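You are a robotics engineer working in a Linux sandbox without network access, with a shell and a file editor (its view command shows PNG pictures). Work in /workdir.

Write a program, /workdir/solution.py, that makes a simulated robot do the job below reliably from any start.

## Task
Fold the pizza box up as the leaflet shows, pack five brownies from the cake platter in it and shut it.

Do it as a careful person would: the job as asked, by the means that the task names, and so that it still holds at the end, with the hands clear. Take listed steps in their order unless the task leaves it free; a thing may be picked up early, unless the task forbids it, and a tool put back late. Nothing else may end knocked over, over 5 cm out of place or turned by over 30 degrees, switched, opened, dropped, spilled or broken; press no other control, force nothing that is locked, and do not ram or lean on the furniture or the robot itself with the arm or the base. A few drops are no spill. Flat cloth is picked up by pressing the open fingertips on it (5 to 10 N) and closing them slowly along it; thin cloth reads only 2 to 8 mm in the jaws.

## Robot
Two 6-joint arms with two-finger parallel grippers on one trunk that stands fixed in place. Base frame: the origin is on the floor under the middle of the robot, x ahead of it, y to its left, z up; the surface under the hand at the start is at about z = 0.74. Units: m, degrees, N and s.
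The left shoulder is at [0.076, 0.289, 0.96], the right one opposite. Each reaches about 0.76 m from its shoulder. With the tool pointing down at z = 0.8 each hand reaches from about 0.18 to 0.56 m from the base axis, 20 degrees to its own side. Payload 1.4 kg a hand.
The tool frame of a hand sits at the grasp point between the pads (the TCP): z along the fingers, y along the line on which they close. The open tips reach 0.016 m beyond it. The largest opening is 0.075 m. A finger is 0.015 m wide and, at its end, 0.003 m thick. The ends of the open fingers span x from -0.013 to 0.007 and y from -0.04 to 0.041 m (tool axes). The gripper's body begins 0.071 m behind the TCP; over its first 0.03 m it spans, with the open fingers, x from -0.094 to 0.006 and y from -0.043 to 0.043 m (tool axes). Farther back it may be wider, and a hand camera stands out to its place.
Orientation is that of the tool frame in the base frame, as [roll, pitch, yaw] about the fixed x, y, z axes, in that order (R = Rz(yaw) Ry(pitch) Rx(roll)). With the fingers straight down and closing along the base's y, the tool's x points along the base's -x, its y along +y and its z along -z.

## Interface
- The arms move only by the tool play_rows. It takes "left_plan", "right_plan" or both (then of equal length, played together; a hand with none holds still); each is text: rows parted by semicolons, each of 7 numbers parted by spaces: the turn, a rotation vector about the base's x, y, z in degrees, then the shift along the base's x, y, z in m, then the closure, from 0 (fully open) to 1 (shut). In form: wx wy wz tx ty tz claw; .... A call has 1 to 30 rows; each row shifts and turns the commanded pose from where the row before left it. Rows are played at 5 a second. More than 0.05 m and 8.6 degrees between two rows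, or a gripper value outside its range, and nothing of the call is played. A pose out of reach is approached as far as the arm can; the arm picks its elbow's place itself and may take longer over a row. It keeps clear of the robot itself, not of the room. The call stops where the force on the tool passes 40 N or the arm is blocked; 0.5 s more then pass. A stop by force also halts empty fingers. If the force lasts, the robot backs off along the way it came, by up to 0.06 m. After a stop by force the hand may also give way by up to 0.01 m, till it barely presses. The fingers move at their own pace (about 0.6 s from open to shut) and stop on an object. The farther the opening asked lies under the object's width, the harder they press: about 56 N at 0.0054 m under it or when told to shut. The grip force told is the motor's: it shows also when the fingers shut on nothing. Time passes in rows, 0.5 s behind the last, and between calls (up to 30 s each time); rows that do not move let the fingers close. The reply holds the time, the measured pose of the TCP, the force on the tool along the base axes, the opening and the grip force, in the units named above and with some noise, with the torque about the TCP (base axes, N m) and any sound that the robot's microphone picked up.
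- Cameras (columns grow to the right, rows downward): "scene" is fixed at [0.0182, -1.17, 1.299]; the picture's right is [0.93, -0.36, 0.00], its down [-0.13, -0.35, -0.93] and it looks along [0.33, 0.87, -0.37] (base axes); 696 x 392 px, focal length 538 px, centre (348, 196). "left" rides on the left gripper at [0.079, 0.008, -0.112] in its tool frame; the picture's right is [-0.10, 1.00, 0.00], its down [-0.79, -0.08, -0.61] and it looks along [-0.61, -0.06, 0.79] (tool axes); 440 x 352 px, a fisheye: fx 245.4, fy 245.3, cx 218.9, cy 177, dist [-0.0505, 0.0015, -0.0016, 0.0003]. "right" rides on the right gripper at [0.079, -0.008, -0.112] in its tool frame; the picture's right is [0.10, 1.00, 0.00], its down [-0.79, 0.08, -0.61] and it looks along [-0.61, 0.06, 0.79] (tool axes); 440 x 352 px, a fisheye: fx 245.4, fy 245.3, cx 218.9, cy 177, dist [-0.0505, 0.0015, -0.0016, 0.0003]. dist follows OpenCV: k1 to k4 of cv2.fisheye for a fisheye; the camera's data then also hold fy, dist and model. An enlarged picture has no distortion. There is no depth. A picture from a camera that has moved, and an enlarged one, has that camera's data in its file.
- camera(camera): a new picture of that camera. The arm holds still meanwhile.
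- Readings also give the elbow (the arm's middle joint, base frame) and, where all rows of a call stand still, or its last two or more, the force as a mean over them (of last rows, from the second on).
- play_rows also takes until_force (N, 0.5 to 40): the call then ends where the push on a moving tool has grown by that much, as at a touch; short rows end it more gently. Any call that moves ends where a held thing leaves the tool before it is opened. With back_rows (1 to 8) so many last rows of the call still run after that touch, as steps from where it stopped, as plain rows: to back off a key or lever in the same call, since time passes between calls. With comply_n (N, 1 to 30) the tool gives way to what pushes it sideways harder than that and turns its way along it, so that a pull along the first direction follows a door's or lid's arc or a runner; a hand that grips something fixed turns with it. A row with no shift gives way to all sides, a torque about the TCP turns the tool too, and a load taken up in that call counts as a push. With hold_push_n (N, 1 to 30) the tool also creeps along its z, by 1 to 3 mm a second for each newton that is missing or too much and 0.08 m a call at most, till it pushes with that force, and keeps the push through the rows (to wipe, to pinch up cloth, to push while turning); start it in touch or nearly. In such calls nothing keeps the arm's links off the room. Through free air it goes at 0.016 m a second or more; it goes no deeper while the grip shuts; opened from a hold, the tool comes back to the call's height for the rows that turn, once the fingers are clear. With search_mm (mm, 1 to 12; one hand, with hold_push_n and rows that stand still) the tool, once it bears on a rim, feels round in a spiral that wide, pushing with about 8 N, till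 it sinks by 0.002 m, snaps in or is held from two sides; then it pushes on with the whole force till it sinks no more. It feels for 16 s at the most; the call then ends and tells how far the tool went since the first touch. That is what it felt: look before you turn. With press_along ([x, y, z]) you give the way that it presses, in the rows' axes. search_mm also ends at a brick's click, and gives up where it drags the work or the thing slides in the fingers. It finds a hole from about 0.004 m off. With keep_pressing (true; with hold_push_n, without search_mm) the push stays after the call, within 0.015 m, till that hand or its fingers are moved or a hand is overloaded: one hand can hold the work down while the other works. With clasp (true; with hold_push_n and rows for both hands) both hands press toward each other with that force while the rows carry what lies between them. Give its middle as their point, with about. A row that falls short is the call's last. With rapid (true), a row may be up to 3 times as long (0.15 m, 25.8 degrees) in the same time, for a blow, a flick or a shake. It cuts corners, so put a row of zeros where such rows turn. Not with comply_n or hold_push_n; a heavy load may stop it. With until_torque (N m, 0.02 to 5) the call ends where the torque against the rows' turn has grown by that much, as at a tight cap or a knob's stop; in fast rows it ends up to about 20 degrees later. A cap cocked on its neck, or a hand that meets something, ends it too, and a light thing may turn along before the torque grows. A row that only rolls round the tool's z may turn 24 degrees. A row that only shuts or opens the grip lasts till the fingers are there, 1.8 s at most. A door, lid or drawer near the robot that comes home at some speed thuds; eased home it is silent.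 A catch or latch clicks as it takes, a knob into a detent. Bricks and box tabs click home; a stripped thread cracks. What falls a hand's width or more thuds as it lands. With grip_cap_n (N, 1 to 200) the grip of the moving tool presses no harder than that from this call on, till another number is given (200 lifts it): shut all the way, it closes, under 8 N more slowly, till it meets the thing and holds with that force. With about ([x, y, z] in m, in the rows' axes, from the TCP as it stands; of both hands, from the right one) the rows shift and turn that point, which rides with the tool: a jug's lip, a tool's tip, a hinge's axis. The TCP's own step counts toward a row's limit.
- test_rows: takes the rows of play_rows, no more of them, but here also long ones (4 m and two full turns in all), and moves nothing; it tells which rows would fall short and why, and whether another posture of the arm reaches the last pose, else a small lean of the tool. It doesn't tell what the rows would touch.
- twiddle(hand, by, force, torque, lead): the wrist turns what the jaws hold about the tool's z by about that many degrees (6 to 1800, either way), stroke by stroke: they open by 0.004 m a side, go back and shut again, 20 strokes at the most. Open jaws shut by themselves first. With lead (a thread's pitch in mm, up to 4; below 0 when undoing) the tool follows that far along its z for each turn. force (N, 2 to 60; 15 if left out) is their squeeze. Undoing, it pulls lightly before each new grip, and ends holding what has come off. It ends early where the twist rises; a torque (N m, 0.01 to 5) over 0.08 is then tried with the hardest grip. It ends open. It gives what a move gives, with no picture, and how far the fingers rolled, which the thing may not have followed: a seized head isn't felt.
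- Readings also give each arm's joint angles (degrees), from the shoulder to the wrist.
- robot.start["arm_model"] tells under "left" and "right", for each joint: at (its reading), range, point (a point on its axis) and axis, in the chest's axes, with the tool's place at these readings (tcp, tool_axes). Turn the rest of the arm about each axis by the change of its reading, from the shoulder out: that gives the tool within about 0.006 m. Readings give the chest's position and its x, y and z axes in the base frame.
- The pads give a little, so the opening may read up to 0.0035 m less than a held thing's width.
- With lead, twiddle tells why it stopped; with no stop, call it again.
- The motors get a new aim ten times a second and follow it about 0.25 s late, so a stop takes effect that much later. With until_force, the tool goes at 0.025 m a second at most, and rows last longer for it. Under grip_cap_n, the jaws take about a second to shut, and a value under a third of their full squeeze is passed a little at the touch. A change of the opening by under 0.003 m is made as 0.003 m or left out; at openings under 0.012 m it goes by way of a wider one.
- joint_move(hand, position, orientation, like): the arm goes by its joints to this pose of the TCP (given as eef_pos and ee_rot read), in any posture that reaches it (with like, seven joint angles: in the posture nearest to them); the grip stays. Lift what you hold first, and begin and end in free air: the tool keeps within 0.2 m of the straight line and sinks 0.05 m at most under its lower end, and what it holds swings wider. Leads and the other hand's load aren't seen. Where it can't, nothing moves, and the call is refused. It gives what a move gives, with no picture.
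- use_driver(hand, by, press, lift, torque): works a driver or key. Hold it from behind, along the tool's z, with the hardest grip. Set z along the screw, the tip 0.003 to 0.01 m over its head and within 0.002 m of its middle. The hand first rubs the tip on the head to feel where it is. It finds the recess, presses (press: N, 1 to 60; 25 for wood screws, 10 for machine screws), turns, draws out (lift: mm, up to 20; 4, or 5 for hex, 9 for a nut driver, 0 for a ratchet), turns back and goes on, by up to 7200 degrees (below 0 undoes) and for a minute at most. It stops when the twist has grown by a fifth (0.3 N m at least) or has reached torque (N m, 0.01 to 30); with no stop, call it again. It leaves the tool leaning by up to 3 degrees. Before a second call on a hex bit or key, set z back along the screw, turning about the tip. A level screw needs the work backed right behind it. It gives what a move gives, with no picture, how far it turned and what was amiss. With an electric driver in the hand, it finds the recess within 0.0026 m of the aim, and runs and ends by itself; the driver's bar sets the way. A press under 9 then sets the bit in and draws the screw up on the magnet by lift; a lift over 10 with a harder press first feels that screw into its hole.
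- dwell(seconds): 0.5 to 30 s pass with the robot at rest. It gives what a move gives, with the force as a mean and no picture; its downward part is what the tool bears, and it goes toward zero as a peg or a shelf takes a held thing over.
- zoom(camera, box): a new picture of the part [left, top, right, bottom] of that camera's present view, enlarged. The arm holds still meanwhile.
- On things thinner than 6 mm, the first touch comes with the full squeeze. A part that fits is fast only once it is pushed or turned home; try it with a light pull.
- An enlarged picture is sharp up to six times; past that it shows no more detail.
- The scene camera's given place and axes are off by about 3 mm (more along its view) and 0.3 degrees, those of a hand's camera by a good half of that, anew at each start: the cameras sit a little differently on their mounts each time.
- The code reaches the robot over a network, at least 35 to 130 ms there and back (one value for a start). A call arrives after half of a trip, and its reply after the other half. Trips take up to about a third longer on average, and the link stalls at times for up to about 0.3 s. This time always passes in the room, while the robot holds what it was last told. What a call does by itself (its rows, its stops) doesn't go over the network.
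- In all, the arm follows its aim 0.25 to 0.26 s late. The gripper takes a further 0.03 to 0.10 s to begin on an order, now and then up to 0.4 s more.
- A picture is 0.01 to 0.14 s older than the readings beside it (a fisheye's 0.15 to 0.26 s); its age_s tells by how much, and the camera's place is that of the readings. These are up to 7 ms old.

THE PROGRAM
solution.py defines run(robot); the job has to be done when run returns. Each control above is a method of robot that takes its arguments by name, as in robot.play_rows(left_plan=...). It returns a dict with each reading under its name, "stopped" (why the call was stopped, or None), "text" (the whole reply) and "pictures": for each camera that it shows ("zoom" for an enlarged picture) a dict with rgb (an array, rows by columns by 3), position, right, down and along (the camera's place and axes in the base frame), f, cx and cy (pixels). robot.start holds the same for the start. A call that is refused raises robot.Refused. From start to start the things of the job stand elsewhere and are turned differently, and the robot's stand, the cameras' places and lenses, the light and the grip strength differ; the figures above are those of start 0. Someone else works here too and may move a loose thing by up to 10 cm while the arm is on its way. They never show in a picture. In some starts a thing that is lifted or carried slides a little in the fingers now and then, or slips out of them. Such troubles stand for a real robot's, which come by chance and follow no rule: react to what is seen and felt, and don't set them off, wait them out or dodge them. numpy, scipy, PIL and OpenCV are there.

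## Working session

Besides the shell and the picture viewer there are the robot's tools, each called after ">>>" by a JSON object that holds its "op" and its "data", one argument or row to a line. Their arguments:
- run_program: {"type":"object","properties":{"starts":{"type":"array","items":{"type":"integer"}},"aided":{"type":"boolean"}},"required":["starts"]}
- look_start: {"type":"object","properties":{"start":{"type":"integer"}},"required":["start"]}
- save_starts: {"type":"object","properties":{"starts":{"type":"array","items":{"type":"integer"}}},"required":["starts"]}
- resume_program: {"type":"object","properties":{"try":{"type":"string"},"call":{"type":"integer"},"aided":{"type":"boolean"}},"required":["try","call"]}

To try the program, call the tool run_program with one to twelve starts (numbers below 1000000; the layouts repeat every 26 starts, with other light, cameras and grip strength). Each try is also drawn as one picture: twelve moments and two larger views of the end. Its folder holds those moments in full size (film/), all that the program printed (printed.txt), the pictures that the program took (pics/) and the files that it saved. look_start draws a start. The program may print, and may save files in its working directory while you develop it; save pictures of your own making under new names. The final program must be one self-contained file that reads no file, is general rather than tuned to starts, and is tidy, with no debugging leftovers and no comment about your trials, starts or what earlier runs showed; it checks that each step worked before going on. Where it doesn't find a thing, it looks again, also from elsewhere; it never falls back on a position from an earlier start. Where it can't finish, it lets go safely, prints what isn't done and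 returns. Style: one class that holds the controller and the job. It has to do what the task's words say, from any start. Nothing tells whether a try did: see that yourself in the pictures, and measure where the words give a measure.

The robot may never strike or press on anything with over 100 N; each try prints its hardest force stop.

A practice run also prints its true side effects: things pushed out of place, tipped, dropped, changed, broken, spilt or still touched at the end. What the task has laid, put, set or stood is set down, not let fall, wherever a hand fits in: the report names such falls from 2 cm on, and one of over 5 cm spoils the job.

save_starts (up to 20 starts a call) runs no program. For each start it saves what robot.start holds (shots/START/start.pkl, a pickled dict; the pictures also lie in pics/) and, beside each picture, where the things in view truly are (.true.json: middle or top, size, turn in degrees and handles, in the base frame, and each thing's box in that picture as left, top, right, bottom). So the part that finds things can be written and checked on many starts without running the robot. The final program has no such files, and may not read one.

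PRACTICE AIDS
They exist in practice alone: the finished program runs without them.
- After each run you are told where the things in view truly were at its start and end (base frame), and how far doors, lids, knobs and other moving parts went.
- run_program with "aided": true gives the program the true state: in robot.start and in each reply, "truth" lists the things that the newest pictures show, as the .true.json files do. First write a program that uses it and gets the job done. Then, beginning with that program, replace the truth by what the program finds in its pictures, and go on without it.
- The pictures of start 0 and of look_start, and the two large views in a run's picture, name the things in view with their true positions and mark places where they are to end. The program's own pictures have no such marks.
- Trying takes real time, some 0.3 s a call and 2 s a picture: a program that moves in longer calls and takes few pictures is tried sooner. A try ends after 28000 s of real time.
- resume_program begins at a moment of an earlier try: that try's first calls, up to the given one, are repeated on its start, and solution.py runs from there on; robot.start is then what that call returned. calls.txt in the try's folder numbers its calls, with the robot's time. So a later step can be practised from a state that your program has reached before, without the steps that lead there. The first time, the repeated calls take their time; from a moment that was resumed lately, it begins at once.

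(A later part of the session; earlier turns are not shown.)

```bash
cd /workdir; cat src/c_move.py
```

```text
    def snap(self, hand):
        return self.robot.camera(camera=hand)['pictures'][hand]

    def overhead(self, hand, x, y, height, yaw, pitch):
        """Take a hand to a view of the table; y and yaw are given as for the left hand."""
        self.glide(hand, Way(vec(x, y * SIDE[hand], TABLE + height), attitude(yaw * SIDE[hand], pitch), OPEN, np.zeros(6)))

    def look(self, hand):
        """Find the box from where the hand is, or else from farther off."""
        for view in (None, (0.28, 0.1, 0.22, 0, -6), (0.3, 0.25, 0.23, -40, -3), (0.3, 0, 0.2, -20, 0), (0.4, 0.2, 0.2, -70, 0)):
            if view:
                self.let_go()
                self.overhead(hand, *view)
            picture = self.snap(hand)
            if self.observe(hand, picture):
                return picture
        raise GiveUp('the box is not to be seen')

    # ------------------------------------------------------------ what the arms can reach

    def way(self, point, tool, width, tip=TIP, force=NONE, at=None):
        """A waypoint, given in the box frame: the tool's point tip is there, and pushes with force (or at does)."""
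        origin, axes = self.box_frame()
        tool = axes @ tool
        arm, force = np.broadcast_arrays(tool @ (tip if at is None else at), force @ axes.T)
        return Way(origin + point @ axes.T - tool @ tip, tool, width, np.concatenate([force, np.cross(arm, force)], -1))

    def carried(self, way, place):
        """The waypoint as it would be if the box stood at this place (x, y, yaw)."""
        swing = spin((place[..., 2:] - self.state[BOX][2]) * Z)
        return Way(place * [1, 1, 0] + TABLE * Z + apply(swing, way.tcp - self.box_frame()[0]), swing @ way.tool, way.width,
                   np.concatenate([apply(swing, way.wrench[..., :3]), apply(swing, way.wrench[..., 3:])], -1))

    def motor_angles(self, hand, way):
        """The joints' readings at a waypoint, how far the command must lie beyond them, and the reach to spare."""
        errors = self.state[ARM[hand]]
        q, spare = inverse(self.root[hand] + errors[12:15], way.tcp, way.tool)
        jacobian, weight = forward(self.root[hand], q)[2:4]
        give = apply(undo(jacobian), way.wrench) / STIFFNESS
        strain = np.linalg.norm(apply(jacobian[..., :3, :], give), axis=-1)
        give = give * (MOST_STRAIN / np.maximum(strain, MOST_STRAIN))[..., None]
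        return q - errors[:6] - errors[6:12] * weight + FLEX * give, give, np.minimum(spare - 0.004, 0.4 * (0.125 - strain))

    def margin(self, hand, way):
        """How far a waypoint is within the arm's limits, in degrees of its joints or in mm."""
        q, give, spare = self.motor_angles(hand, way)
        tcp, tool, *_, balls = forward(self.root[hand], q + give)
        hull = tcp[..., None, :] + HULL @ undo(tool)
        ledge = (outside(hull, *LEDGE) - LEDGE_GAP - 0.012 * (np.abs(hull[..., 1]) > 0.22)).min(-1)
        ledge = np.minimum(ledge, outside(hull - self.root[hand], *COLUMN).min(-1) - LEDGE_GAP)
        for points, gap in ((hull, 0.046), (balls[..., 1:4, :], 0.09)):
            ledge = np.minimum(ledge, np.linalg.norm(points[..., :2] - POLE, axis=-1).min(-1) - gap)
        joints = [np.minimum(a - JOINT_RANGE[:, 0], JOINT_RANGE[:, 1] - a).min(-1) for a in (q, q + give)]
        elbow = np.minimum(q, q + give)[..., 2] - ELBOW_BEND - np.radians(8)
        return np.minimum(1000 * np.minimum(spare, ledge), np.degrees(np.min([elbow, *joints], 0)))

    def occupied(self, hand, way, commanded=False):
        """The room that an arm takes up at a waypoint, as the robot reckons it."""
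        q, give, _ = self.motor_angles(hand, way)
        tcp, tool, *_, balls = forward(self.root[hand], q + give * commanded)
        halves = BULK[1] + np.asarray(way.width)[..., None, None] * np.outer(X, Y / 2)
        corners = (BULK[0][:, None] + halves[..., None, :] * CORNERS).reshape(*halves.shape[:-2], -1, 3)
        return tcp, tool, halves, tcp[..., None, :] + corners @ undo(tool), balls

    @staticmethod
    def between(one, other):
        """The gap in mm between two arms, each as occupied gives it."""
        gaps = [np.linalg.norm(one[4][..., None, :] - other[4][..., None, :, :], axis=-1).min((-1, -2)) - 2 * BALL]
        for (tcp, tool, halves, _, _), (*_, corners, balls) in ((one, other), (other, one)):
            for points, radius in ((corners, 0), (balls, BALL)):
                local = (points - tcp[..., None, :]) @ tool
                gaps += [outside(local, middle, halves[..., k, None, :]).min(-1) - radius for k, middle in enumerate(BULK[0])]
        return 1000 * np.min(gaps, 0)

    def leeway(self, way, points):
        """The gap in mm between a hand at a waypoint and points that are given in the box frame."""
        origin, axes = self.box_frame()
        local = (origin + np.r_[points, [-Z]] @ axes.T - way.tcp[..., None, :]) @ way.tool
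        body = np.minimum(outside(local, vec(-0.044, 0, -0.13), vec(0.05, 0.06, 0.07)),
                          outside(local, vec(0.05, 0, -0.125), vec(0.05, 0.02, 0.025)))
        local[..., 1] = np.abs(np.abs(local[..., 1]) - np.asarray(way.width)[..., None] / 2)
        normals, distances = finger_faces(0)
        return 1000 * np.minimum((local @ normals.T - distances).max(-1), body).min(-1)

    # ------------------------------------------------------------ moving the arms

    def rebase(self, hand, width, stopped=False):
        """Take the arm's present pose as the start of its next move."""
        q = inverse(self.root[hand], *self.read_pose(hand))[0]
        felt = np.r_[self.reading[hand + '_contact_force'], self.reading[hand + '_ft_torque']]
        beyond = -forward(self.root[hand], q)[2].T @ felt / STIFFNESS
        if not stopped:                                    # the wrist's share of the reading is too noisy to use
            beyond = self.lag[hand] = np.r_[np.clip(beyond, -FRICTION_LAG, FRICTION_LAG)[:3], self.lag[hand][3:]]
        self.joints[hand], self.command[hand] = q, forward(self.root[hand], q + beyond)[:2]
        self.aim[hand] = Way(*self.true_pose(hand), width, np.zeros(6))

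    def row_count(self, hand, way, step, by_joints):
        ends = sum(self.motor_angles(hand, stack([self.aim[hand], way]))[:2])
        tcp, tool = forward(self.root[hand], ends)[:2]
        swing = np.abs(ends[1] - ends[0]).max() / 0.23 if by_joints else np.linalg.norm(rotvec_of(tool[1] @ tool[0].T)) / 0.115
        return int(max(np.linalg.norm(tcp[1] - tcp[0]) / step, abs(way.width - self.aim[hand].width) / step, swing)) + 1

    def row(self, hand, way, share, by_joints):
        """The row that goes on to this share of the leg to a waypoint. It allows for the joints' give and friction."""
        start = self.aim[hand]
        tcp, width, wrench = (start[k] + share * (way[k] - start[k]) for k in (0, 2, 3))
        if by_joints:
            first, last = sum(self.motor_angles(hand, stack([start, way]))[:2])
            q, give = first + (last - first) * (1 - np.cos(np.pi * share) + 2 * share) / 4, 0
        else:
            tool = spin(share * rotvec_of(way.tool @ start.tool.T)) @ start.tool
            q, give, _ = self.motor_angles(hand, Way(tcp, tool, width, wrench))
        self.lag[hand] = np.clip(self.lag[hand] + 3 * (q - self.joints[hand]), -FRICTION_LAG, FRICTION_LAG)
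        (from_tcp, from_tool), (tcp, tool) = self.command[hand], forward(self.root[hand], q + give + self.lag[hand])[:2]
        self.joints[hand], self.command[hand] = q, (tcp, tool)
        return np.r_[np.degrees(rotvec_of(tool @ from_tool.T)), tcp - from_tcp, np.clip(1 - width / OPEN, 0, 1)]

    def move(self, plans, step=0.035, still=0, by_joints=False, **options):
        """Play each hand's waypoints, in step with the other's. Tells whether they were played to their end."""
        rows, legs = [], []
        for leg in range(max(map(len, plans.values()))):
            ends = {hand: ways[min(leg, len(ways) - 1)] for hand, ways in plans.items()}
            count = max(self.row_count(hand, end, step, by_joints) for hand, end in ends.items())
            for share in np.arange(1, count + 1) / count:
                row = np.array([self.row(hand, end, share, by_joints) for hand, end in ends.items()])
                size = max(np.linalg.norm(row[:, :3], axis=1).max() / 8.5, np.linalg.norm(row[:, 3:6], axis=1).max() / 0.049)
                parts = int(size / (3 if by_joints else 1)) + 1
                rows += [row / ([parts] * 6 + [1])] * parts
                legs += [leg] * parts
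            self.aim.update(ends)
        rows = np.array(rows + [rows[-1] * ([0] * 6 + [1])] * still)
        if still:                                          # the fingers answer sooner than the arm
            rows[1:, :, 6] = rows[:-1, :, 6].copy()
        for first in range(0, len(rows), 30):
            texts = {hand + '_plan': ';'.join(' '.join('%.5f' % value for value in row) for row in rows[first:first + 30, number])
                     for number, hand in enumerate(plans)}
            self.reading = self.robot.play_rows(**texts, **options, **({'rapid': True} if by_joints else {}))
            self.clicks += str(self.reading.get('heard')).count('click')
            if self.reading['stopped'] or 'out of reach' in self.reading['text']:
                self.recover(plans)
                slipped = re.search(r'row (\d+).*held thing left', self.reading['stopped'] or '')
                leg = legs[min(first + int(slipped.group(1)), len(legs)) - 1] if slipped else None
                return bool(slipped) and self.move({hand: ways[min(leg, len(ways) - 1):] for hand, ways in plans.items()},
                                                   step, still, by_joints, **options)
        return True

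    def recover(self, moved):
        """After a call that fell short, go on from where the arms are, and press on the box again."""
        told = self.reading
        for hand in HANDS:
            held = self.aim[hand]
            if hand in moved or told['stopped']:
                self.rebase(hand, held.width, stopped=True)
                brace = self.bracing.pop(hand, None)
                if brace is not None:
                    self.move({hand: [held._replace(tcp=self.aim[hand].tcp)]})
                    self.bracing[hand] = brace
        self.reading = {**self.reading, 'stopped': told['stopped'], 'text': told['text']}

    def settle(self, plans, tolerance=0.002, **options):
        """Move through free air, and correct the last pose till it is met. Tells whether it nearly is."""
        self.move(plans, still=1, **options)
        for attempt in range(3):
            for hand, ways in plans.items():
                self.rebase(hand, ways[-1].width)
            miss = max(np.linalg.norm(self.aim[hand].tcp - ways[-1].tcp) for hand, ways in plans.items())
            if miss < tolerance or attempt == 2:
                return miss < max(tolerance, 0.005)
            if 'other arm' in self.reading['text']:
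                self.give_way([hand for hand in HANDS if hand not in plans and hand not in self.bracing] or list(plans))
            self.move({hand: ways[-1:] for hand, ways in plans.items()}, still=1)

    def give_way(self, hands):
        """Move these hands a little up and out to their own sides."""
        self.move({hand: [self.aim[hand]._replace(tcp=self.aim[hand].tcp + vec(0, 0.05 * SIDE[hand], 0.02))] for hand in hands})

    def glide(self, hand, way, tolerance=0.02, **others):
        """Travel to a waypoint in free air, over the top of the box; the other hand travels along or makes room."""
        other, start = OTHER[hand], self.aim[hand]
        if not others and other not in self.bracing:
            path = stack([end._replace(tcp=tcp) for end in (start, way) for tcp in np.linspace(start.tcp, way.tcp, 6)[2:]])
            if self.between(self.occupied(hand, path), self.occupied(other, self.aim[other])).min() < 15:
                self.park(other)
        return self.settle({name: self.over_the_box(name, end) for name, end in {hand: way, **others}.items()},
                           tolerance, step=0.06, by_joints=True)

    def over_the_box(self, hand, way):
        height = TABLE + max(0.045 + self.rim()[:, 2].max(), 0.075)
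        return [lifted(end, max(height - end.tcp[2], 0)) for end in (self.aim[hand], way) if end.tcp[2] < height - 0.01] + [way]

    def park(self, hand):
        spot = Way(vec(0.3, 0.45 * SIDE[hand], TABLE + 0.24), attitude(), OPEN, np.zeros(6))
        if np.linalg.norm(self.aim[hand].tcp - spot.tcp) > 0.03:
            self.settle({hand: self.over_the_box(hand, spot)}, 0.03, step=0.06, by_joints=True)
```

```bash
cd /workdir; sed -n 343,400p src/a_head.py; cat src/b_see.py
```

```text
WOBBLE_SPREAD = np.r_[[0.001] * 3, [0.004] * 3]


class GiveUp(Exception):
    """The job cannot be carried on."""


Way = namedtuple('Way', 'tcp tool width wrench')                # a waypoint: true pose, opening, push on the world
Choice = namedtuple('Choice', 'cost hand phases')               # one way to do a step; phases() gives lists of waypoints
Brace = namedtuple('Brace', 'spot tool press')                  # how shut fingers hold the box down, in the box frame


def stack(ways):
    return Way(*map(np.array, zip(*ways)))


def lifted(way, height):
    """The same pose, so much higher and touching nothing."""
    return way._replace(tcp=way.tcp + height * Z, wrench=0 * way.wrench)


class PizzaBoxJob:
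    """Estimates where the box and the hands truly are, moves the soft arms, and does the job."""

    def __init__(self, robot):
        self.robot, self.reading = robot, robot.start
        self.root = {hand: vec(0.06, y, 0) + robot.start['chest position'] for hand, y in zip(HANDS, (0.3, -0.3))}
        self.state = np.zeros(TILT + 1)
        self.state[BOX] = 0.4, 0, 0
        self.spread = np.diag(np.r_[ARM_SPREAD, ARM_SPREAD, 0.2, 0.2, 0.5, [0.003] * len(HINGES), WOBBLE_SPREAD, 0] ** 2)
        self.sighted, self.loose, self.clicks, self.holding = set(), [], 0, False
        self.table_edge = self.platter_edge = None
        self.lag = {hand: np.zeros(6) for hand in HANDS}
        self.aim, self.command, self.joints, self.bracing = {}, {}, {}, {}
        for hand in HANDS:
            self.rebase(hand, self.width(hand))

    # ------------------------------------------------------------ where things are

    def width(self, hand):
        return self.reading[hand + '_grip_width']

    def read_pose(self, hand):
        return (np.array(self.reading[hand + '_eef_pos']),
                Rotation.from_euler('xyz', self.reading[hand + '_ee_rot'], degrees=True).as_matrix())

    def true_pose(self, hand, state=None, loaded=False):
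        """The TCP's pose in the base frame, with the arm's errors taken out of the reading."""
        errors = (self.state if state is None else state)[ARM[hand]]
        q = inverse(self.root[hand], *self.read_pose(hand))[0]
        jacobian, weight = forward(self.root[hand], q)[2:4]
        q = q + errors[:6] + errors[6:12] * weight
        if loaded:
            q = q + FLEX * jacobian.T @ np.r_[self.reading[hand + '_contact_force'], self.reading[hand + '_ft_torque']] / STIFFNESS
        return forward(self.root[hand] + errors[12:15], q)[:2]

    def box_frame(self, state=None):
        x, y, yaw, tilt = (self.state if state is None else state)[np.r_[BOX, TILT]]
        level = spin(yaw * Z)
        axes = level @ spin(-tilt * X)
        return vec(x, y, TABLE) + (level - axes) @ (0.103 * Y), axes

    def in_box(self, hand, tip):
        """Where a point of the tool is in the box frame, and the tool's orientation there."""
        tcp, tool = self.true_pose(hand, loaded=True)
        origin, axes = self.box_frame()
        return (tcp + tool @ tip - origin) @ axes, axes.T @ tool

    def angle(self, hinge):
        return np.degrees(self.state[FOLDS][HINGES.index(hinge)])

    def doubt(self, hinge):
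        index = FOLDS.start + HINGES.index(hinge)
        return np.degrees(np.sqrt(self.spread[index, index]))

    def reset(self, index, value, spread):
        """Put a fresh guess in the place of a part of the state."""
        index = np.atleast_1d(np.arange(len(self.state))[index])
        self.state[index] = value
        self.spread[index, :] = self.spread[:, index] = 0
        self.spread[index, index] = np.square(spread)

    def expect(self, hinge, degrees, spread):
        self.reset(FOLDS.start + HINGES.index(hinge), np.radians(degrees), np.radians(spread))

    def disturb(self, shift=0.006, degrees=2):
        """The box has been touched and may have slid by about so much."""
        self.spread[BOX, BOX] += np.diag(vec(shift, shift, np.radians(degrees)) ** 2)
        self.spread[FOLDS, FOLDS] += np.diag(np.radians(1.5 * (self.state[FOLDS] > 0.1)) ** 2)

    def mount(self, hand, picture, state):
        """The camera's place and axes in the tool frame."""
        tcp, tool = self.read_pose(hand)
        errors = state[ARM[hand]]
        axes = tool.T @ np.stack([picture['right'], picture['down'], picture['along']], 1)
        return (picture['position'] - tcp) @ tool + errors[15:18], spin(errors[18:21]) @ axes

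    def eye(self, hand, picture, state):
        """The camera's place and axes in the base frame."""
        tcp, tool = self.true_pose(hand, state, loaded=np.any(self.aim[hand].wrench))
        place, axes = self.mount(hand, picture, state)
        return tcp + tool @ place + state[WOBBLE][:3], spin(state[WOBBLE][3:]) @ tool @ axes

    def eye_in_box(self, hand, picture, state):
        place, axes = self.eye(hand, picture, state)
        origin, box = self.box_frame(state)
        return (place - origin) @ box, box.T @ axes

    def slopes(self, function, state, hand):
        """Derivatives of a function of the state, by the entries that bear on this hand's camera."""
        value = function(state)
        result = np.zeros((len(value), len(state)))
        for index in np.r_[ARM[hand], BOX, WOBBLE, TILT]:
            nudged = state.copy()
            nudged[index] += 1e-5
            result[:, index] = (function(nudged) - value) / 1e-5
        return result

    def solve(self, state, slopes, misses, weights):
        """One step of the iterated Kalman filter: the state and spread that explain the misses at state."""
        information = slopes.T @ (slopes * weights[:, None])
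        spread = np.linalg.solve(np.eye(len(state)) + self.spread @ information, self.spread)
        step = spread @ (slopes.T @ (weights * (misses + slopes @ (state - self.state))))
        return self.state + step, (spread + spread.T) / 2

    def learn_fingertips(self, hand, picture):
        """Calibrate the camera's mount on the two fingertips, if both are seen against the card."""
        tips = np.array([[0.0058, side * (self.width(hand) / 2 + 0.002), 0.0148] for side in (-1, 1)])

        def pixels(state):
            place, axes = self.mount(hand, picture, state)
            return project(picture, (tips - place) @ axes).ravel()

        planes = colour_planes(picture['rgb'])
        found = [find_fingertip(planes, pixel) for pixel in pixels(self.state).reshape(2, 2)]
        if all(pixel is not None for pixel in found):
            misses = np.ravel(found) - pixels(self.state)
            if np.abs(misses).max() < 11:
                self.state, self.spread = self.solve(self.state, self.slopes(pixels, self.state, hand), misses,
                                                     1 / vec(2, 1, 2, 1) ** 2)

    def fit(self, hand, picture, state, reaches):
        """Fit the box's outline to a picture, from a first guess: state, spread, share and count of matches."""
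        planes = colour_planes(picture['rgb'])
        spread = self.spread
        for reach in reaches:
            place, axes = self.eye_in_box(hand, picture, state)
            shape = fold_blank(state[FOLDS])
            panel, point, aside, along, bare = outline_from(shape, place)
            panel, point, aside, along = panel[bare], point[bare], aside[bare], along[bare]
            pixel = project(picture, (point - place) @ axes)
            gradient = np.stack([project(picture, (point + 1e-5 * e - place) @ axes) - pixel for e in np.eye(3)], -1) / 1e-5
            normal = np.einsum('nij,nj->ni', gradient, along)[:, ::-1] * [-1, 1]
            normal *= (np.sign(np.einsum('ni,nij,nj->n', normal, gradient, aside)) / np.linalg.norm(normal, axis=1))[:, None]
            offset, found, clear = find_edges(planes, pixel, normal, reach)
            if found.sum() < 12:
                return state, spread, 0, 0
            pull = np.einsum('ni,nij->nj', normal, gradient)[found]
            panel, point, offset = panel[found], point[found], offset[found]

            def pose(trial):
                moved, turned = self.eye_in_box(hand, picture, trial)
                return np.r_[moved, rotvec_of(turned @ axes.T)]

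            slopes = -np.c_[pull, np.cross(point - place, pull)] @ self.slopes(pose, state, hand)
            for number, hinge in enumerate(HINGES):
                rotation, shift = shape[0][number + 1], shape[1][number + 1]
                swing = np.cross(rotation @ np.cross(PANELS[hinge].outward, Z), point - rotation @ PANELS[hinge].hinge - shift)
                slopes[:, FOLDS.start + number] = (pull * swing).sum(1) * MOVED_BY[panel, number]
            better = state
            for _ in range(3):
                left = offset - slopes @ (better - state)
                weights = 1 / (1 + (left / (reach / 4)) ** 2) / max(1.2, reach / 2) ** 2
                better, spread = self.solve(state, slopes, offset, weights)
            state = better
        matches = np.sum(np.abs(left) < 1.5)
        return state, spread, matches / max(np.sum(clear | found), 1), matches

    def from_above(self, hand, picture, height, corner, size, pitch):
        """The picture as laid on a level plane: rows run along the base's x and columns along its y."""
        place, axes = self.eye(hand, picture, self.state)
        rows, columns = np.indices(size)
        points = np.stack([corner[0] + rows * pitch, corner[1] + columns * pitch, np.full(size, TABLE + height)], -1)
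        pixels = project(picture, (points - place) @ axes).astype(np.float32)
        return cv2.remap(picture['rgb'], pixels[..., 0], pixels[..., 1], cv2.INTER_LINEAR)

    def search(self, hand, picture):
        """Guesses of the state, with the box wherever on the table its shape matches the picture best."""
        pitch, corner, half = 0.005, vec(-0.3, -0.85), 90
        _, warmth, light = colour_planes(self.from_above(hand, picture, CARD, corner, (280, 340), pitch))
        evidence = np.where(warmth > 0.13, 1, np.where(light > DARK, -1, 0)).astype(np.float32)
        eye = self.eye_in_box(hand, picture, self.state)[0]
        grid = np.stack([*(np.indices((2 * half + 1,) * 2) - half) * pitch, np.zeros((2 * half + 1,) * 2)], -1)
        shadow = np.isfinite(cast(fold_blank(self.state[FOLDS]), eye, grid.reshape(-1, 3) - eye))
        shadow = shadow.reshape(grid.shape[:2]).astype(np.float32)
        template = 2 * shadow - cv2.dilate(shadow, np.ones((9, 9)))
        guesses = []
        for yaw in range(-60, 61, 4):
            turned = cv2.warpAffine(template, cv2.getRotationMatrix2D((half, half), yaw, 1), template.shape)
            _, score, _, (column, row) = cv2.minMaxLoc(cv2.matchTemplate(evidence, turned, cv2.TM_CCORR))
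            guesses.append((score, *(corner + (vec(row, column) + half) * pitch), np.radians(yaw)))
        return max(guesses)[1:]

    def scan(self, hand, picture, state, hinge):
        """The state with this hinge at the angle whose silhouette agrees best with the picture."""
        _, warmth, light = colour_planes(picture['rgb'])
        place, axes = self.eye_in_box(hand, picture, state)
        index, moved = FOLDS.start + HINGES.index(hinge), MOVED_BY[RIM_PANEL, HINGES.index(hinge)]
        trials = np.repeat(state[None], 41, 0)
        trials[:, index] = np.maximum(self.state[index] + np.radians(self.doubt(hinge)) * np.linspace(-3, 3, 41), -0.7 * ('ear' in hinge))
        shapes = [fold_blank(trial[FOLDS]) for trial in trials]
        owner, inset = RIM_PANEL[moved][::2], (RIM_POINT - 0.002 * RIM_OUT)[moved][::2]
        rays = np.concatenate([np.einsum('nij,nj->ni', turns[owner], inset) + shifts[owner] for turns, shifts in shapes]) - place
        pixels = project(picture, rays @ axes)
        evidence = np.where(sample(warmth, pixels) > 0.13, 1, np.where(sample(light, pixels) > DARK, -1, 0))
        scores = vec(*(evidence @ np.isfinite(cast(shape, place, rays)) for shape in shapes))
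        return trials[np.argmax(scores - np.linspace(-3, 3, 41) ** 2)]

    def observe(self, hand, picture):
        """Update the estimate from a picture. Tells whether the box was found in it."""
        self.reset(WOBBLE, 0, WOBBLE_SPREAD)
        kept = self.state.copy(), self.spread.copy()
        for anew in (True,) if hand not in self.sighted else (False, True):
            state = self.state.copy()
            if anew:
                state[BOX] = self.search(hand, picture)
                if hand in self.sighted or not self.sighted or np.linalg.norm((state - self.state)[BOX] * [1, 1, 0.3]) > 0.06:
                    self.reset(BOX, state[BOX], vec(0.03, 0.03, 0.1))
            state = self.fit(hand, picture, state, (28, 20, 12, 7) if anew else (14, 8, 5))[0]
            for hinge in HINGES:
                if self.doubt(hinge) > 5:
                    state = self.scan(hand, picture, state, hinge)
            state, spread, share, matches = self.fit(hand, picture, state, (7, 4, 3, 3))
            self.match = share, matches, anew
            if share > 0.6 and matches > 40:
                self.state, self.spread = state, spread
                self.sighted.add(hand)
                return True
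        self.state, self.spread = kept
        return False

    def find_brownies(self, hand, picture, height, near, reach):
        """The brownies that lie so high over the table, within reach (x, y) of a place: x, y, yaw and certainty."""
        pitch, corner = 0.002, near - reach - BROWNIE[0]
        view = self.from_above(hand, picture, height + BROWNIE[2], corner, tuple((2 * (near - corner) / pitch).astype(int)), pitch)
        return find_squares(find_cake(view), round(BROWNIE[0] / pitch)) * [pitch, pitch, 1, 1] + [*corner, 0, 0]
```

```bash
cd /workdir; cat src/d_job.py src/e_two.py
```

```text
    # ------------------------------------------------------------ laying the box ready for a step

    def survey(self):
        """Find the blank and the platter, and calibrate both arms on the blank from several sides."""
        first = self.search('right', self.reading['pictures']['right'])
        self.reset(BOX, first, vec(0.03, 0.03, 0.1))
        for hand in HANDS:
            self.park(OTHER[hand])
            middle = SIDE[hand] * (self.state[BOX][1] - 0.09)
            for x, y, *pose in ((0.28, 0.05, 0.22, 0, -6), (0.33, 0.17, 0.16, -80, 0), (0.36, 0.05, 0.1, 35, 5)):
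                self.overhead(hand, x, np.clip(middle + y, 0.03, 0.35), *pose)
                picture = self.look(hand)
                self.learn_fingertips(hand, picture)
                self.note_brownies(hand, picture)
        lain = self.state[BOX][0] if abs(self.state[BOX][0] - first[0]) < 0.04 else first[0]
        self.table_edge = lain - 0.146                     # the table is known to reach as far as the blank has lain
        self.platter_edge = lain + 0.2
        if len(self.loose) < 3:
            self.seek_brownies()
        if not self.loose:
            raise GiveUp('no brownies are to be seen')
        self.platter_edge = np.median([brownie[0] for brownie in self.loose]) - 0.036

    def rim(self, hinge=None, angle=None):
        """Points on the edges of all panels, in the box frame; a hinge may be supposed to stand at another angle."""
        folds = self.state[FOLDS].copy()
        if hinge:
            folds[HINGES.index(hinge)] = np.radians(angle)
        turns, shifts = fold_blank(folds)
        return apply(turns[RIM_PANEL], RIM_POINT) + shifts[RIM_PANEL]

    def obstacles(self, hinge=None):
        """Points on the raised panels that stay where they are, and points that the hinge's panels pass through."""
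        moved = MOVED_BY[RIM_PANEL, HINGES.index(hinge)] if hinge else np.zeros(len(RIM_PANEL), bool)
        fixed = self.rim()[~moved]
        swept = [self.rim(hinge, angle)[moved][::3] for angle in range(15, 170, 15) if hinge and hinge != 'front wall']
        return fixed[fixed[:, 2] > 0.008][::2], np.concatenate([np.zeros((0, 3))] + swept)

    def brace_way(self, brace, force=NONE):
        return self.way(brace.spot, brace.tool, 0, force=force - brace.press * Z)

    def braces(self, hand, spots, press, obstacles):
        """The ways in which a hand can press on one of the spots without touching the obstacles, and their costs."""
        side = -SIDE[hand]
        x, y, yaw, pitch, roll = np.array([(*spot, yaw, *tilt) for spot, yaw, tilt in product(
            spots, (0, 45, -45, 90, -90), ((0, 0), (18, 0), (0, 18), (18, 18), (32, 10), (0, 30)))]).T
        found = Brace(np.c_[x, y, np.full(len(x), CARD)], turn(Y, -pitch) @ turn(X, side * roll) @ attitude(side * yaw), press)
        gap = self.leeway(self.brace_way(found), obstacles)
        fits = gap >= min(gap.max(), 6)
        cost = 0.015 * np.abs(yaw) + 0.08 * np.hypot(pitch, roll) + 0.3 * np.maximum(14 - gap, 0)
        return Brace(found.spot[fits], found.tool[fits], press), cost[fits]

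    def room(self, places):
        """How many mm the box would have to spare at these places, toward the platter and the table's edge."""
        rim = self.rim()[::2]
        far = (rim[:, 0] * np.cos(places[:, 2:]) - rim[:, 1] * np.sin(places[:, 2:]) - 0.008 * (rim[:, 2] > 0.012)).max(1)
        return 1000 * np.minimum(self.platter_edge - far - places[:, 0], places[:, 0] - self.table_edge - 0.045)

    def over_table(self, way):
        """How many mm the fingers keep off the platter and, where they are down on the table, off its edge."""
        x, _, z = np.moveaxis(way.tcp + TIP[2] * way.tool[..., 2] - TABLE * Z, -1, 0)
        half = (np.asarray(way.width) / 2 + 0.005) * np.abs(way.tool[..., 0, 1])
        return 1000 * np.minimum(self.platter_edge - x - half + 0.5 * np.maximum(z - 0.03, 0), x - half - self.table_edge + (z > 0.008))

    def plan(self, choices, places, effort, spots, press, hinge):
        """The best of the places, the choices and the other hand's braces, with its score and its least margin."""
        def worth(margin):
            return np.minimum(np.minimum(margin, 14), 3 * margin)

        def reach(hand, ways):
            there = self.carried(ways, places[:, None])
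            return np.minimum(self.margin(hand, there), self.over_table(there))

        fixed, swept = self.obstacles(hinge)
        room, holders, best = self.room(places), {}, (-np.inf,)
        for choice in choices:
            phases, other = choice.phases(), OTHER[choice.hand]
            ways = stack(phases[0][:1] + [way for phase in phases[1:] for way in phase[::-5][::-1]])
            margin = np.minimum(np.minimum(reach(choice.hand, ways).min(1), room), self.leeway(ways, fixed).min() + 3)
            cost = effort + choice.cost
            if (worth(margin) - cost).max() <= best[0] + (2 if press else 0):
                continue
            brace = None
            if press:
                if other not in holders:
                    options, costs = self.braces(other, spots, press, np.r_[fixed, swept])
                    holders[other] = options, costs, reach(other, self.brace_way(options))
                options, costs, holds = holders[other]
                likely = places[np.argmax(worth(np.minimum(margin, holds.max(1))) - cost)]
                worker = self.occupied(choice.hand, self.carried(Way(*(part[:, None] for part in ways)), likely), True)
                holder = self.carried(self.brace_way(options), likely)
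                gap = np.min([*self.between(worker, self.occupied(other, holder)),
                              *self.between(worker, self.occupied(other, holder, True)),
                              *self.between([part[[0, -1]] for part in worker], self.occupied(other, lifted(holder, 0.09)))], 0)
                if other in self.bracing:
                    held = self.bracing[other]
                    costs = costs + 3 * np.any((options.spot != held.spot) | np.any(options.tool != held.tool, -1), -1)
                margin = np.minimum(np.minimum(margin[:, None], holds), gap + 3)
                cost = cost[:, None] + costs + 12 * self.swivel(ways, options) ** 2
            index = np.unravel_index(np.argmax(worth(margin) - cost), margin.shape)
            if press:
                brace = Brace(options.spot[index[1]], options.tool[index[1]], press)
            best = max(best, (worth(margin[index]) - cost[index], margin[index], index[0], choice, brace), key=lambda entry: entry[0])
        return best

    def swivel(self, ways, braces):
        """The most that a hand's pushes turn the box about each brace, as a share of what its friction withstands."""
        origin, axes = self.box_frame()
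        torque = np.cross(ways.tcp[:, None] - origin - braces.spot @ axes.T, ways.wrench[:, None, :3])[..., 2]
        lever = np.maximum(0.14 ** 2 - (braces.spot ** 2).sum(1), 0.006) / 0.12
        return (np.abs(torque) / (0.55 * (braces.press - ways.wrench[:, 2:3]) * lever)).max(0)

    def arrange(self, choices, spots=(), press=0, hinge=None):
        """Pick one of the choices, slide the box to where that is in reach, and bring the hands to their posts."""
        for attempt in range(6):
            here = self.state[BOX].copy()
            places = np.array([here, *product(np.arange(self.platter_edge - 0.11, self.table_edge + 0.055, -0.012),
                                              (0, 0.05, 0.1, 0.15), np.radians([0, -7, 7]))])[:None if attempt < 4 else 1]
            away = np.abs(places - here)
            effort = (away @ [30, 10, 0] + np.abs(places - [0, 0.08, 0]) @ [0, 10, 12] + 5 + 4 * attempt) * np.any(away, 1)
            score, margin, index, choice, brace = self.plan(choices, places[:1], effort[:1], spots, press, hinge)
            if score < 6 - 4 * attempt:
                score, margin, index, choice, brace = self.plan(choices, places, effort, spots, press, hinge)
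            if index:
                self.slide_box(places[index])
                continue
            if margin < -8:
                break
            other = OTHER[choice.hand]
            if not (brace and other in self.bracing and all(map(np.array_equal, brace, self.bracing[other]))):
                self.let_go()
            self.glide(choice.hand, choice.phases()[0][0])
            self.look(choice.hand)
            if np.linalg.norm((self.state[BOX] - here) * [1, 1, 0.2]) > 0.025:
                self.let_go()
            elif not brace or self.bracing or self.brace(other, brace):
                return choice
        raise GiveUp('the box cannot be brought to where it can be worked on')

    def brace(self, hand, brace):
        """Bring the shut fingers down on the box and press. Tells whether they got there."""
        way = self.brace_way(brace)
        if self.settle({hand: self.over_the_box(hand, lifted(way, 0.02))}, 0.006, step=0.06, by_joints=True):
            self.move({hand: [lifted(way, height) for height in (0.012, 0.006, 0)]
                       + [way._replace(wrench=share * way.wrench) for share in (0.15, 0.35, 0.65, 1)]})
            self.bracing[hand] = brace
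            self.disturb(0.002, 0.5)
            self.observe(OTHER[hand], self.snap(OTHER[hand]))
        return hand in self.bracing

    def let_go(self):
        """Lift the hand that holds the box down, if one does."""
        for hand in list(self.bracing):
            del self.bracing[hand]
            way = self.aim[hand]._replace(tcp=self.true_pose(hand, loaded=True)[0])
            self.settle({hand: [self.aim[hand]._replace(wrench=0.4 * way.wrench), lifted(way, 0.006), lifted(way, 0.1)]}, 0.03)
            self.disturb(0.002, 0.5)

    def push(self, hand, ways, **options):
        """Move a hand against the box, while the hand that holds it down pushes back."""
        plans, other = {hand: ways}, OTHER[hand]
        if other in self.bracing:
            held, forces = self.aim[other], stack(ways).wrench[:, :3] * [-0.6, -0.6, 0] - self.bracing[other].press * Z
            plans[other] = [held._replace(wrench=np.r_[force, np.cross(held.tool @ TIP, force)]) for force in forces]
        return self.move(plans, **options)

    def slide_box(self, place):
        """Slide the box to a place (x, y, yaw) with a finger of each hand on it."""
        self.let_go()
        start, braces = self.state[BOX].copy(), {}
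        for hand, rows in (('left', (0.13, 0.04) if self.angle('wall top') < 4 else (0.04, 0)), ('right', (-0.24, -0.19))):
            options, costs = self.braces(hand, list(product((0, -0.04, 0.04), rows)), 12, self.obstacles()[0])
            margins = self.margin(hand, self.carried(self.brace_way(options), np.array([[start], [place]]))).min(0)
            best = np.argmax(np.minimum(margins, 14) - costs + 20 * np.abs(options.spot[:, 1] + 0.09))
            braces[hand] = Brace(options.spot[best], options.tool[best], 9)

        def touch(hand, height=0.0, force=NONE):
            return self.way(braces[hand].spot + height * Z, braces[hand].tool, 0, force=force)

        def touching():
            return {hand: brace._replace(spot=self.in_box(hand, TIP)[0] * [1, 1, 0] + CARD * Z) for hand, brace in braces.items()}

        self.glide('left', touch('left', 0.025), 0.008, right=touch('right', 0.025))
        self.move({hand: [touch(hand, *step) for step in ((0.014,), (0.007,), (0,), (0, -4 * Z), (0, -9 * Z))] for hand in HANDS})
        braces = touching()
        count = int(np.linalg.norm((place - start) * [1, 1, 0.25]) / 0.015) + 2
        plans, pulls = {hand: [] for hand in HANDS}, {}
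        for share in np.arange(1, count + 1) / count:
            self.state[BOX] = start + share * (place - start)
            for hand in HANDS:
                heading = np.r_[(place - start)[:2], 0] @ self.box_frame()[1] + (place - start)[2] * np.cross(Z, braces[hand].spot)
                pulls[hand] = 5 * heading / (np.linalg.norm(heading) + 0.002)
                plans[hand].append(self.brace_way(braces[hand], pulls[hand]))
        self.move(plans, still=1)
        for _ in range(2):
            short = {hand: braces[hand].spot - brace.spot for hand, brace in touching().items()}
            if max(map(np.linalg.norm, short.values())) > 0.004:
                pulls = {hand: pulls[hand] + 200 * short[hand] for hand in HANDS}
                self.move({hand: [self.brace_way(braces[hand], pulls[hand])] for hand in HANDS}, still=1)
        braces = touching()
        self.settle({hand: [touch(hand, force=-6 * Z), touch(hand, 0.005), touch(hand, 0.11)._replace(width=OPEN)]
                     for hand in HANDS}, 0.02)
        self.disturb(0.01, 3)
        for hand in HANDS:
            self.look(hand)

    # ------------------------------------------------------------ folding a panel that lies on the table

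    @staticmethod
    def crease_line(hinge, along):
        """A point on a crease, the way across it to the panel's edge, and how far that is."""
        panel = PANELS[hinge]
        return (panel.hinge + along * np.abs(np.cross(panel.outward, Z)) + CARD / 2 * Z, panel.outward,
                ((panel.outline - panel.hinge) @ panel.outward).max() - 0.003 * (hinge == 'inner wall'))

    def pinch_phases(self, hinge, along, tool):
        """Waypoints to stand astride of a flat panel, to pinch it, to lean so that its edge lifts, and to let go."""
        origin, out, radius = self.crease_line(hinge, along)
        inset, outer = 0.0705 - radius, np.sign(tool[:, 1] @ out)

        def at(lean, width, press=0, shared=0, up=0.0, squeeze=0):
            inner_tip, outer_tip = (vec(-0.001, side * (width / 2 + 0.001), TIP[2]) for side in (-outer, outer))
            return self.way(origin - inset * out + (CARD / 2 + up) * Z, turn(np.cross(out, Z), lean) @ tool, width - squeeze,
                            inner_tip, -press * (Z + 0.15 * (lean > 0) * out), inner_tip + shared * (outer_tip - inner_tip))

        return [[at(0, OPEN, up=0.085), at(-2.3, OPEN, up=0.012)],
                [at(-2.3, OPEN, up=up) for up in (0.008, 0.004, 0)] + [at(-2.3, OPEN, press, 0.3) for press in (4, 9, 14, 20)],
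                [at(-2.3, OPEN, 20, 0.3, squeeze=0.0165)] * 4,
                [at(lean, 0.069, 20 - lean / 5, squeeze=0.02) for lean in np.linspace(0, 34, 7)[1:]],
                [at(34, 0.072, 7), at(34, OPEN, 4), at(34, OPEN, up=0.005), at(15, OPEN, up=0.03), at(0, OPEN, up=0.085)]]

    def pinch(self, hand, phases):
        """Lift the edge of a flat panel. Tells whether the jaws held it to the end."""
        above, down, grip, lean, away = phases
        held = (self.settle({hand: above[1:]}, 0.0025) and self.move({hand: down}) and self.move({hand: grip}, grip_cap_n=13)
                and self.move({hand: lean}, step=0.05, grip_cap_n=13) and self.reading[hand + '_gripper_force'] > 2)
        self.settle({hand: away}, 0.03, grip_cap_n=200)
        self.disturb(0.004, 1.5)
        return held

    def sweep_phases(self, side, along, tool, lean):
        """Waypoints for the outer finger: down beside a side whose edge is off the table, over with it, and back."""
        origin, out, radius = self.crease_line(side, along)
        tool, first = turn(np.cross(Z, out), lean) @ tool, np.clip(self.angle(side), 10, 18)
        tip = vec(-0.001, np.sign(tool[:, 1] @ out) * OPEN / 2, TIP[2])

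        def at(angle, push=0.0, off=0.0, up=0.0):
            radial, back = cos(angle) * out + sin(angle) * Z, sin(angle) * out - cos(angle) * Z
            overlap = np.interp(angle, (50, 85), (radius * sin(first), 0.014)) * (radial if angle > 84 else Z + sin(lean) * out)
            turning, slant = np.interp(angle, (10, 60, 90, 130, 160), (2.5, 3.5, 5, 6, 22)), np.interp(angle, (10, 50, 80), (21, 50, 80))
            return self.way(origin + radius * radial + CARD / 2 * sin(angle) * back - overlap + off * out + up * Z,
                            tool, OPEN, tip, -push * turning * (back + radial * cos(slant) / sin(slant)))

        return [[at(first, off=0.008, up=0.03), at(first, off=0.008, up=0.015)],
                [at(first, off=0.008), at(first), at(first, 0.5)] + [at(angle, 1) for angle in np.linspace(first, 168, 17)],
                [at(angle, 0.3) for angle in np.linspace(160, 82, 4)] + [at(82, off=0.01), at(82, off=0.01, up=0.07)]]

    def sweep(self, hand, phases):
        """Push a side over, down to the floor, and let it spring back."""
        above, over, back = phases
        if self.settle({hand: above}, 0.003):
            self.push(hand, over, still=4)
            self.push(hand, back[:-1])
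        self.settle({hand: back[-1:]}, 0.03)
        self.disturb(0.007, 3)

    def side_phases(self, side, along, tool, lean):
        return self.pinch_phases(side, along, tool) + self.sweep_phases(side, along, tool, lean)

    def fold_side(self, side):
        """Fold a side over, far enough for it to spring back to nearly upright."""
        across = np.sign(PANELS[side].hinge[0])
        choices = [Choice(10 * abs(along) + 0.4 * (6 - lean), hand, partial(self.side_phases, side, along, attitude(yaw), lean))
                   for lean, along, hand, yaw in product((6, -2), (0, 0.04, -0.04, 0.075, -0.075), HANDS, (90, -90))]
        spots = list(product(across * vec(0.02, -0.02, -0.06), (-0.085, -0.05, 0, 0.05, 0.085)))
        for _ in range(5):
            choice = self.arrange(choices, spots, 22, side)
            for _ in range(3):
                if self.angle(side) > 17:
                    break
                held = self.pinch(choice.hand, choice.phases()[:5])
                self.expect(side, 20 if held else 8, 12)
                self.look(choice.hand)
            self.sweep(choice.hand, choice.phases()[5:])
            self.expect(side, 60, 22)
            for ear in EARS:
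                if PANELS[ear].parent == side:
                    self.expect(ear, -10, 10)
            self.look(choice.hand)
            if self.angle(side) > 68:
                return
        raise GiveUp('the %s does not stay up' % side)

    def fold_sides(self):
        for side in SIDES:
            self.fold_side(side)

    # ------------------------------------------------------------ the ears

    def behind(self, hinge, angle, spot, tool, off=0.0, push=0.0):
        """The waypoint at which the shut fingers touch the back of a panel, their tip by a spot of the flat blank."""
        folds, number = self.state[FOLDS].copy(), NAMES.index(hinge)
        folds[number - 1] = np.radians(angle)
        rotation, shift = (part[number] for part in fold_blank(folds))
        tip, back = rotation @ spot + shift, -rotation[:, 2]
        normals, distances = finger_faces(0)
        edge = (RIM_POINT[RIM_PANEL == number] @ rotation.T + shift - tip) @ tool + TIP
        rates = normals @ (back @ tool)
        crossings = (edge @ normals.T - distances) / np.where(np.abs(rates) < 1e-6, 1e-6, rates)
        enter, leave = np.where(rates > -1e-6, crossings, -1).max(1), np.where(rates > -1e-6, 1, crossings).min(1)
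        clear = max([np.abs(back @ tool) @ vec(0.008, 0.003, 0), *leave[leave > enter]])
        return self.way(tip + (clear + CARD / 2 + off) * back, tool, 0, force=-push * back)

    def nudge_phases(self, hinge, spot, tool, bend, rest):
        """Waypoints to come down behind a standing panel, to push it till it is bent so far, and to let it spring back."""
        start = self.angle(hinge)
        down = self.behind(hinge, start - min(2 * self.doubt(hinge), 20), spot, tool, 0.012)
        back = [self.behind(hinge, bend + share * (rest - bend), spot, tool, 0.008 * share) for share in (0.33, 0.67, 1)]
        return [[lifted(down, 0.075), lifted(down, 0.04)], [down],
                [self.behind(hinge, angle, spot, tool, push=1.5 * (angle - start) / (bend - start))
                 for angle in np.linspace(start, bend, int(abs(bend - start) / 12) + 2)],
                back + [lifted(back[-1], 0.08)]]

    def nudge(self, hand, hinge, spot, tools, bend, rest):
        """Push a standing panel over with the shut fingers, in the best of some (cost, orientation) pairs."""
        choices = [Choice(cost, hand, partial(self.nudge_phases, hinge, spot, tool, bend, rest)) for cost, tool in tools]
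        spots = list(product((0, -0.03), -SIDE[hand] * vec(0.04, 0.07, 0.135)))
        above, down, over, back = self.arrange(choices, spots, 14, hinge if 'ear' in hinge else None).phases()
        if self.settle({hand: above[1:]}, 0.004) and self.move({hand: down}, step=0.02):
            self.move({hand: over}, still=2)
        self.settle({hand: back}, 0.03)
        self.disturb(0.003, 1)

    def fold_ear(self, ear):
        """Fold an ear in, with the fingers turned to lie flat on it at the end."""
        panel = PANELS[ear]
        across, along = np.sign(panel.hinge[:2])
        hand = 'left' if along > 0 else 'right'
        tools = [(0.2 * pitch + 0.05 * (60 - yaw), turn(Y, -pitch) @ attitude(yaw * across * along))
                 for pitch, yaw in product((0, 15, 30), (60, 30, 0))]
        self.nudge(hand, ear, panel.hinge + 0.04 * panel.outward + 0.002 * across * X, tools, 155, 92)
        self.expect(ear, 80, 4.5)
        self.expect(panel.parent, min(self.angle(panel.parent), 75), 4)

    def inspect(self, guesses):
        """Look at the whole box from above, and measure the hinges that have a guess (angle, spread) anew."""
        self.let_go()
        self.glide('left', self.way(vec(0, 0.13, 0.15), attitude(-80), OPEN))
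        for hinge, guess in guesses.items():
            self.expect(hinge, *guess)
        self.look('left')
        for hinge in guesses:
            if self.doubt(hinge) > 5:
                self.expect(hinge, self.angle(hinge), 4.5)

    def fold_ears(self):
        for _ in range(3):
            for ear in EARS:
                if self.angle(ear) < 45:
                    self.fold_ear(ear)
            self.inspect(dict.fromkeys(EARS, (78, 30)))
            if min(map(self.angle, EARS)) > 45:
                return
        raise GiveUp('an ear does not stay folded in')

    def straighten(self, side):
        """Push a side upright, from where it springs back less far than it stood."""
        tools = [(0.1 * pitch + 0.02 * abs(yaw), turn(Y, -pitch) @ attitude(yaw)) for pitch, yaw in product((0, 15, 30), (0, 45, -45, 90))]
        self.nudge('left', side, vec(np.sign(PANELS[side].hinge[0]) * 0.135, 0.07, 0), tools, 98, 80)
        self.expect(side, 79, 4)
```

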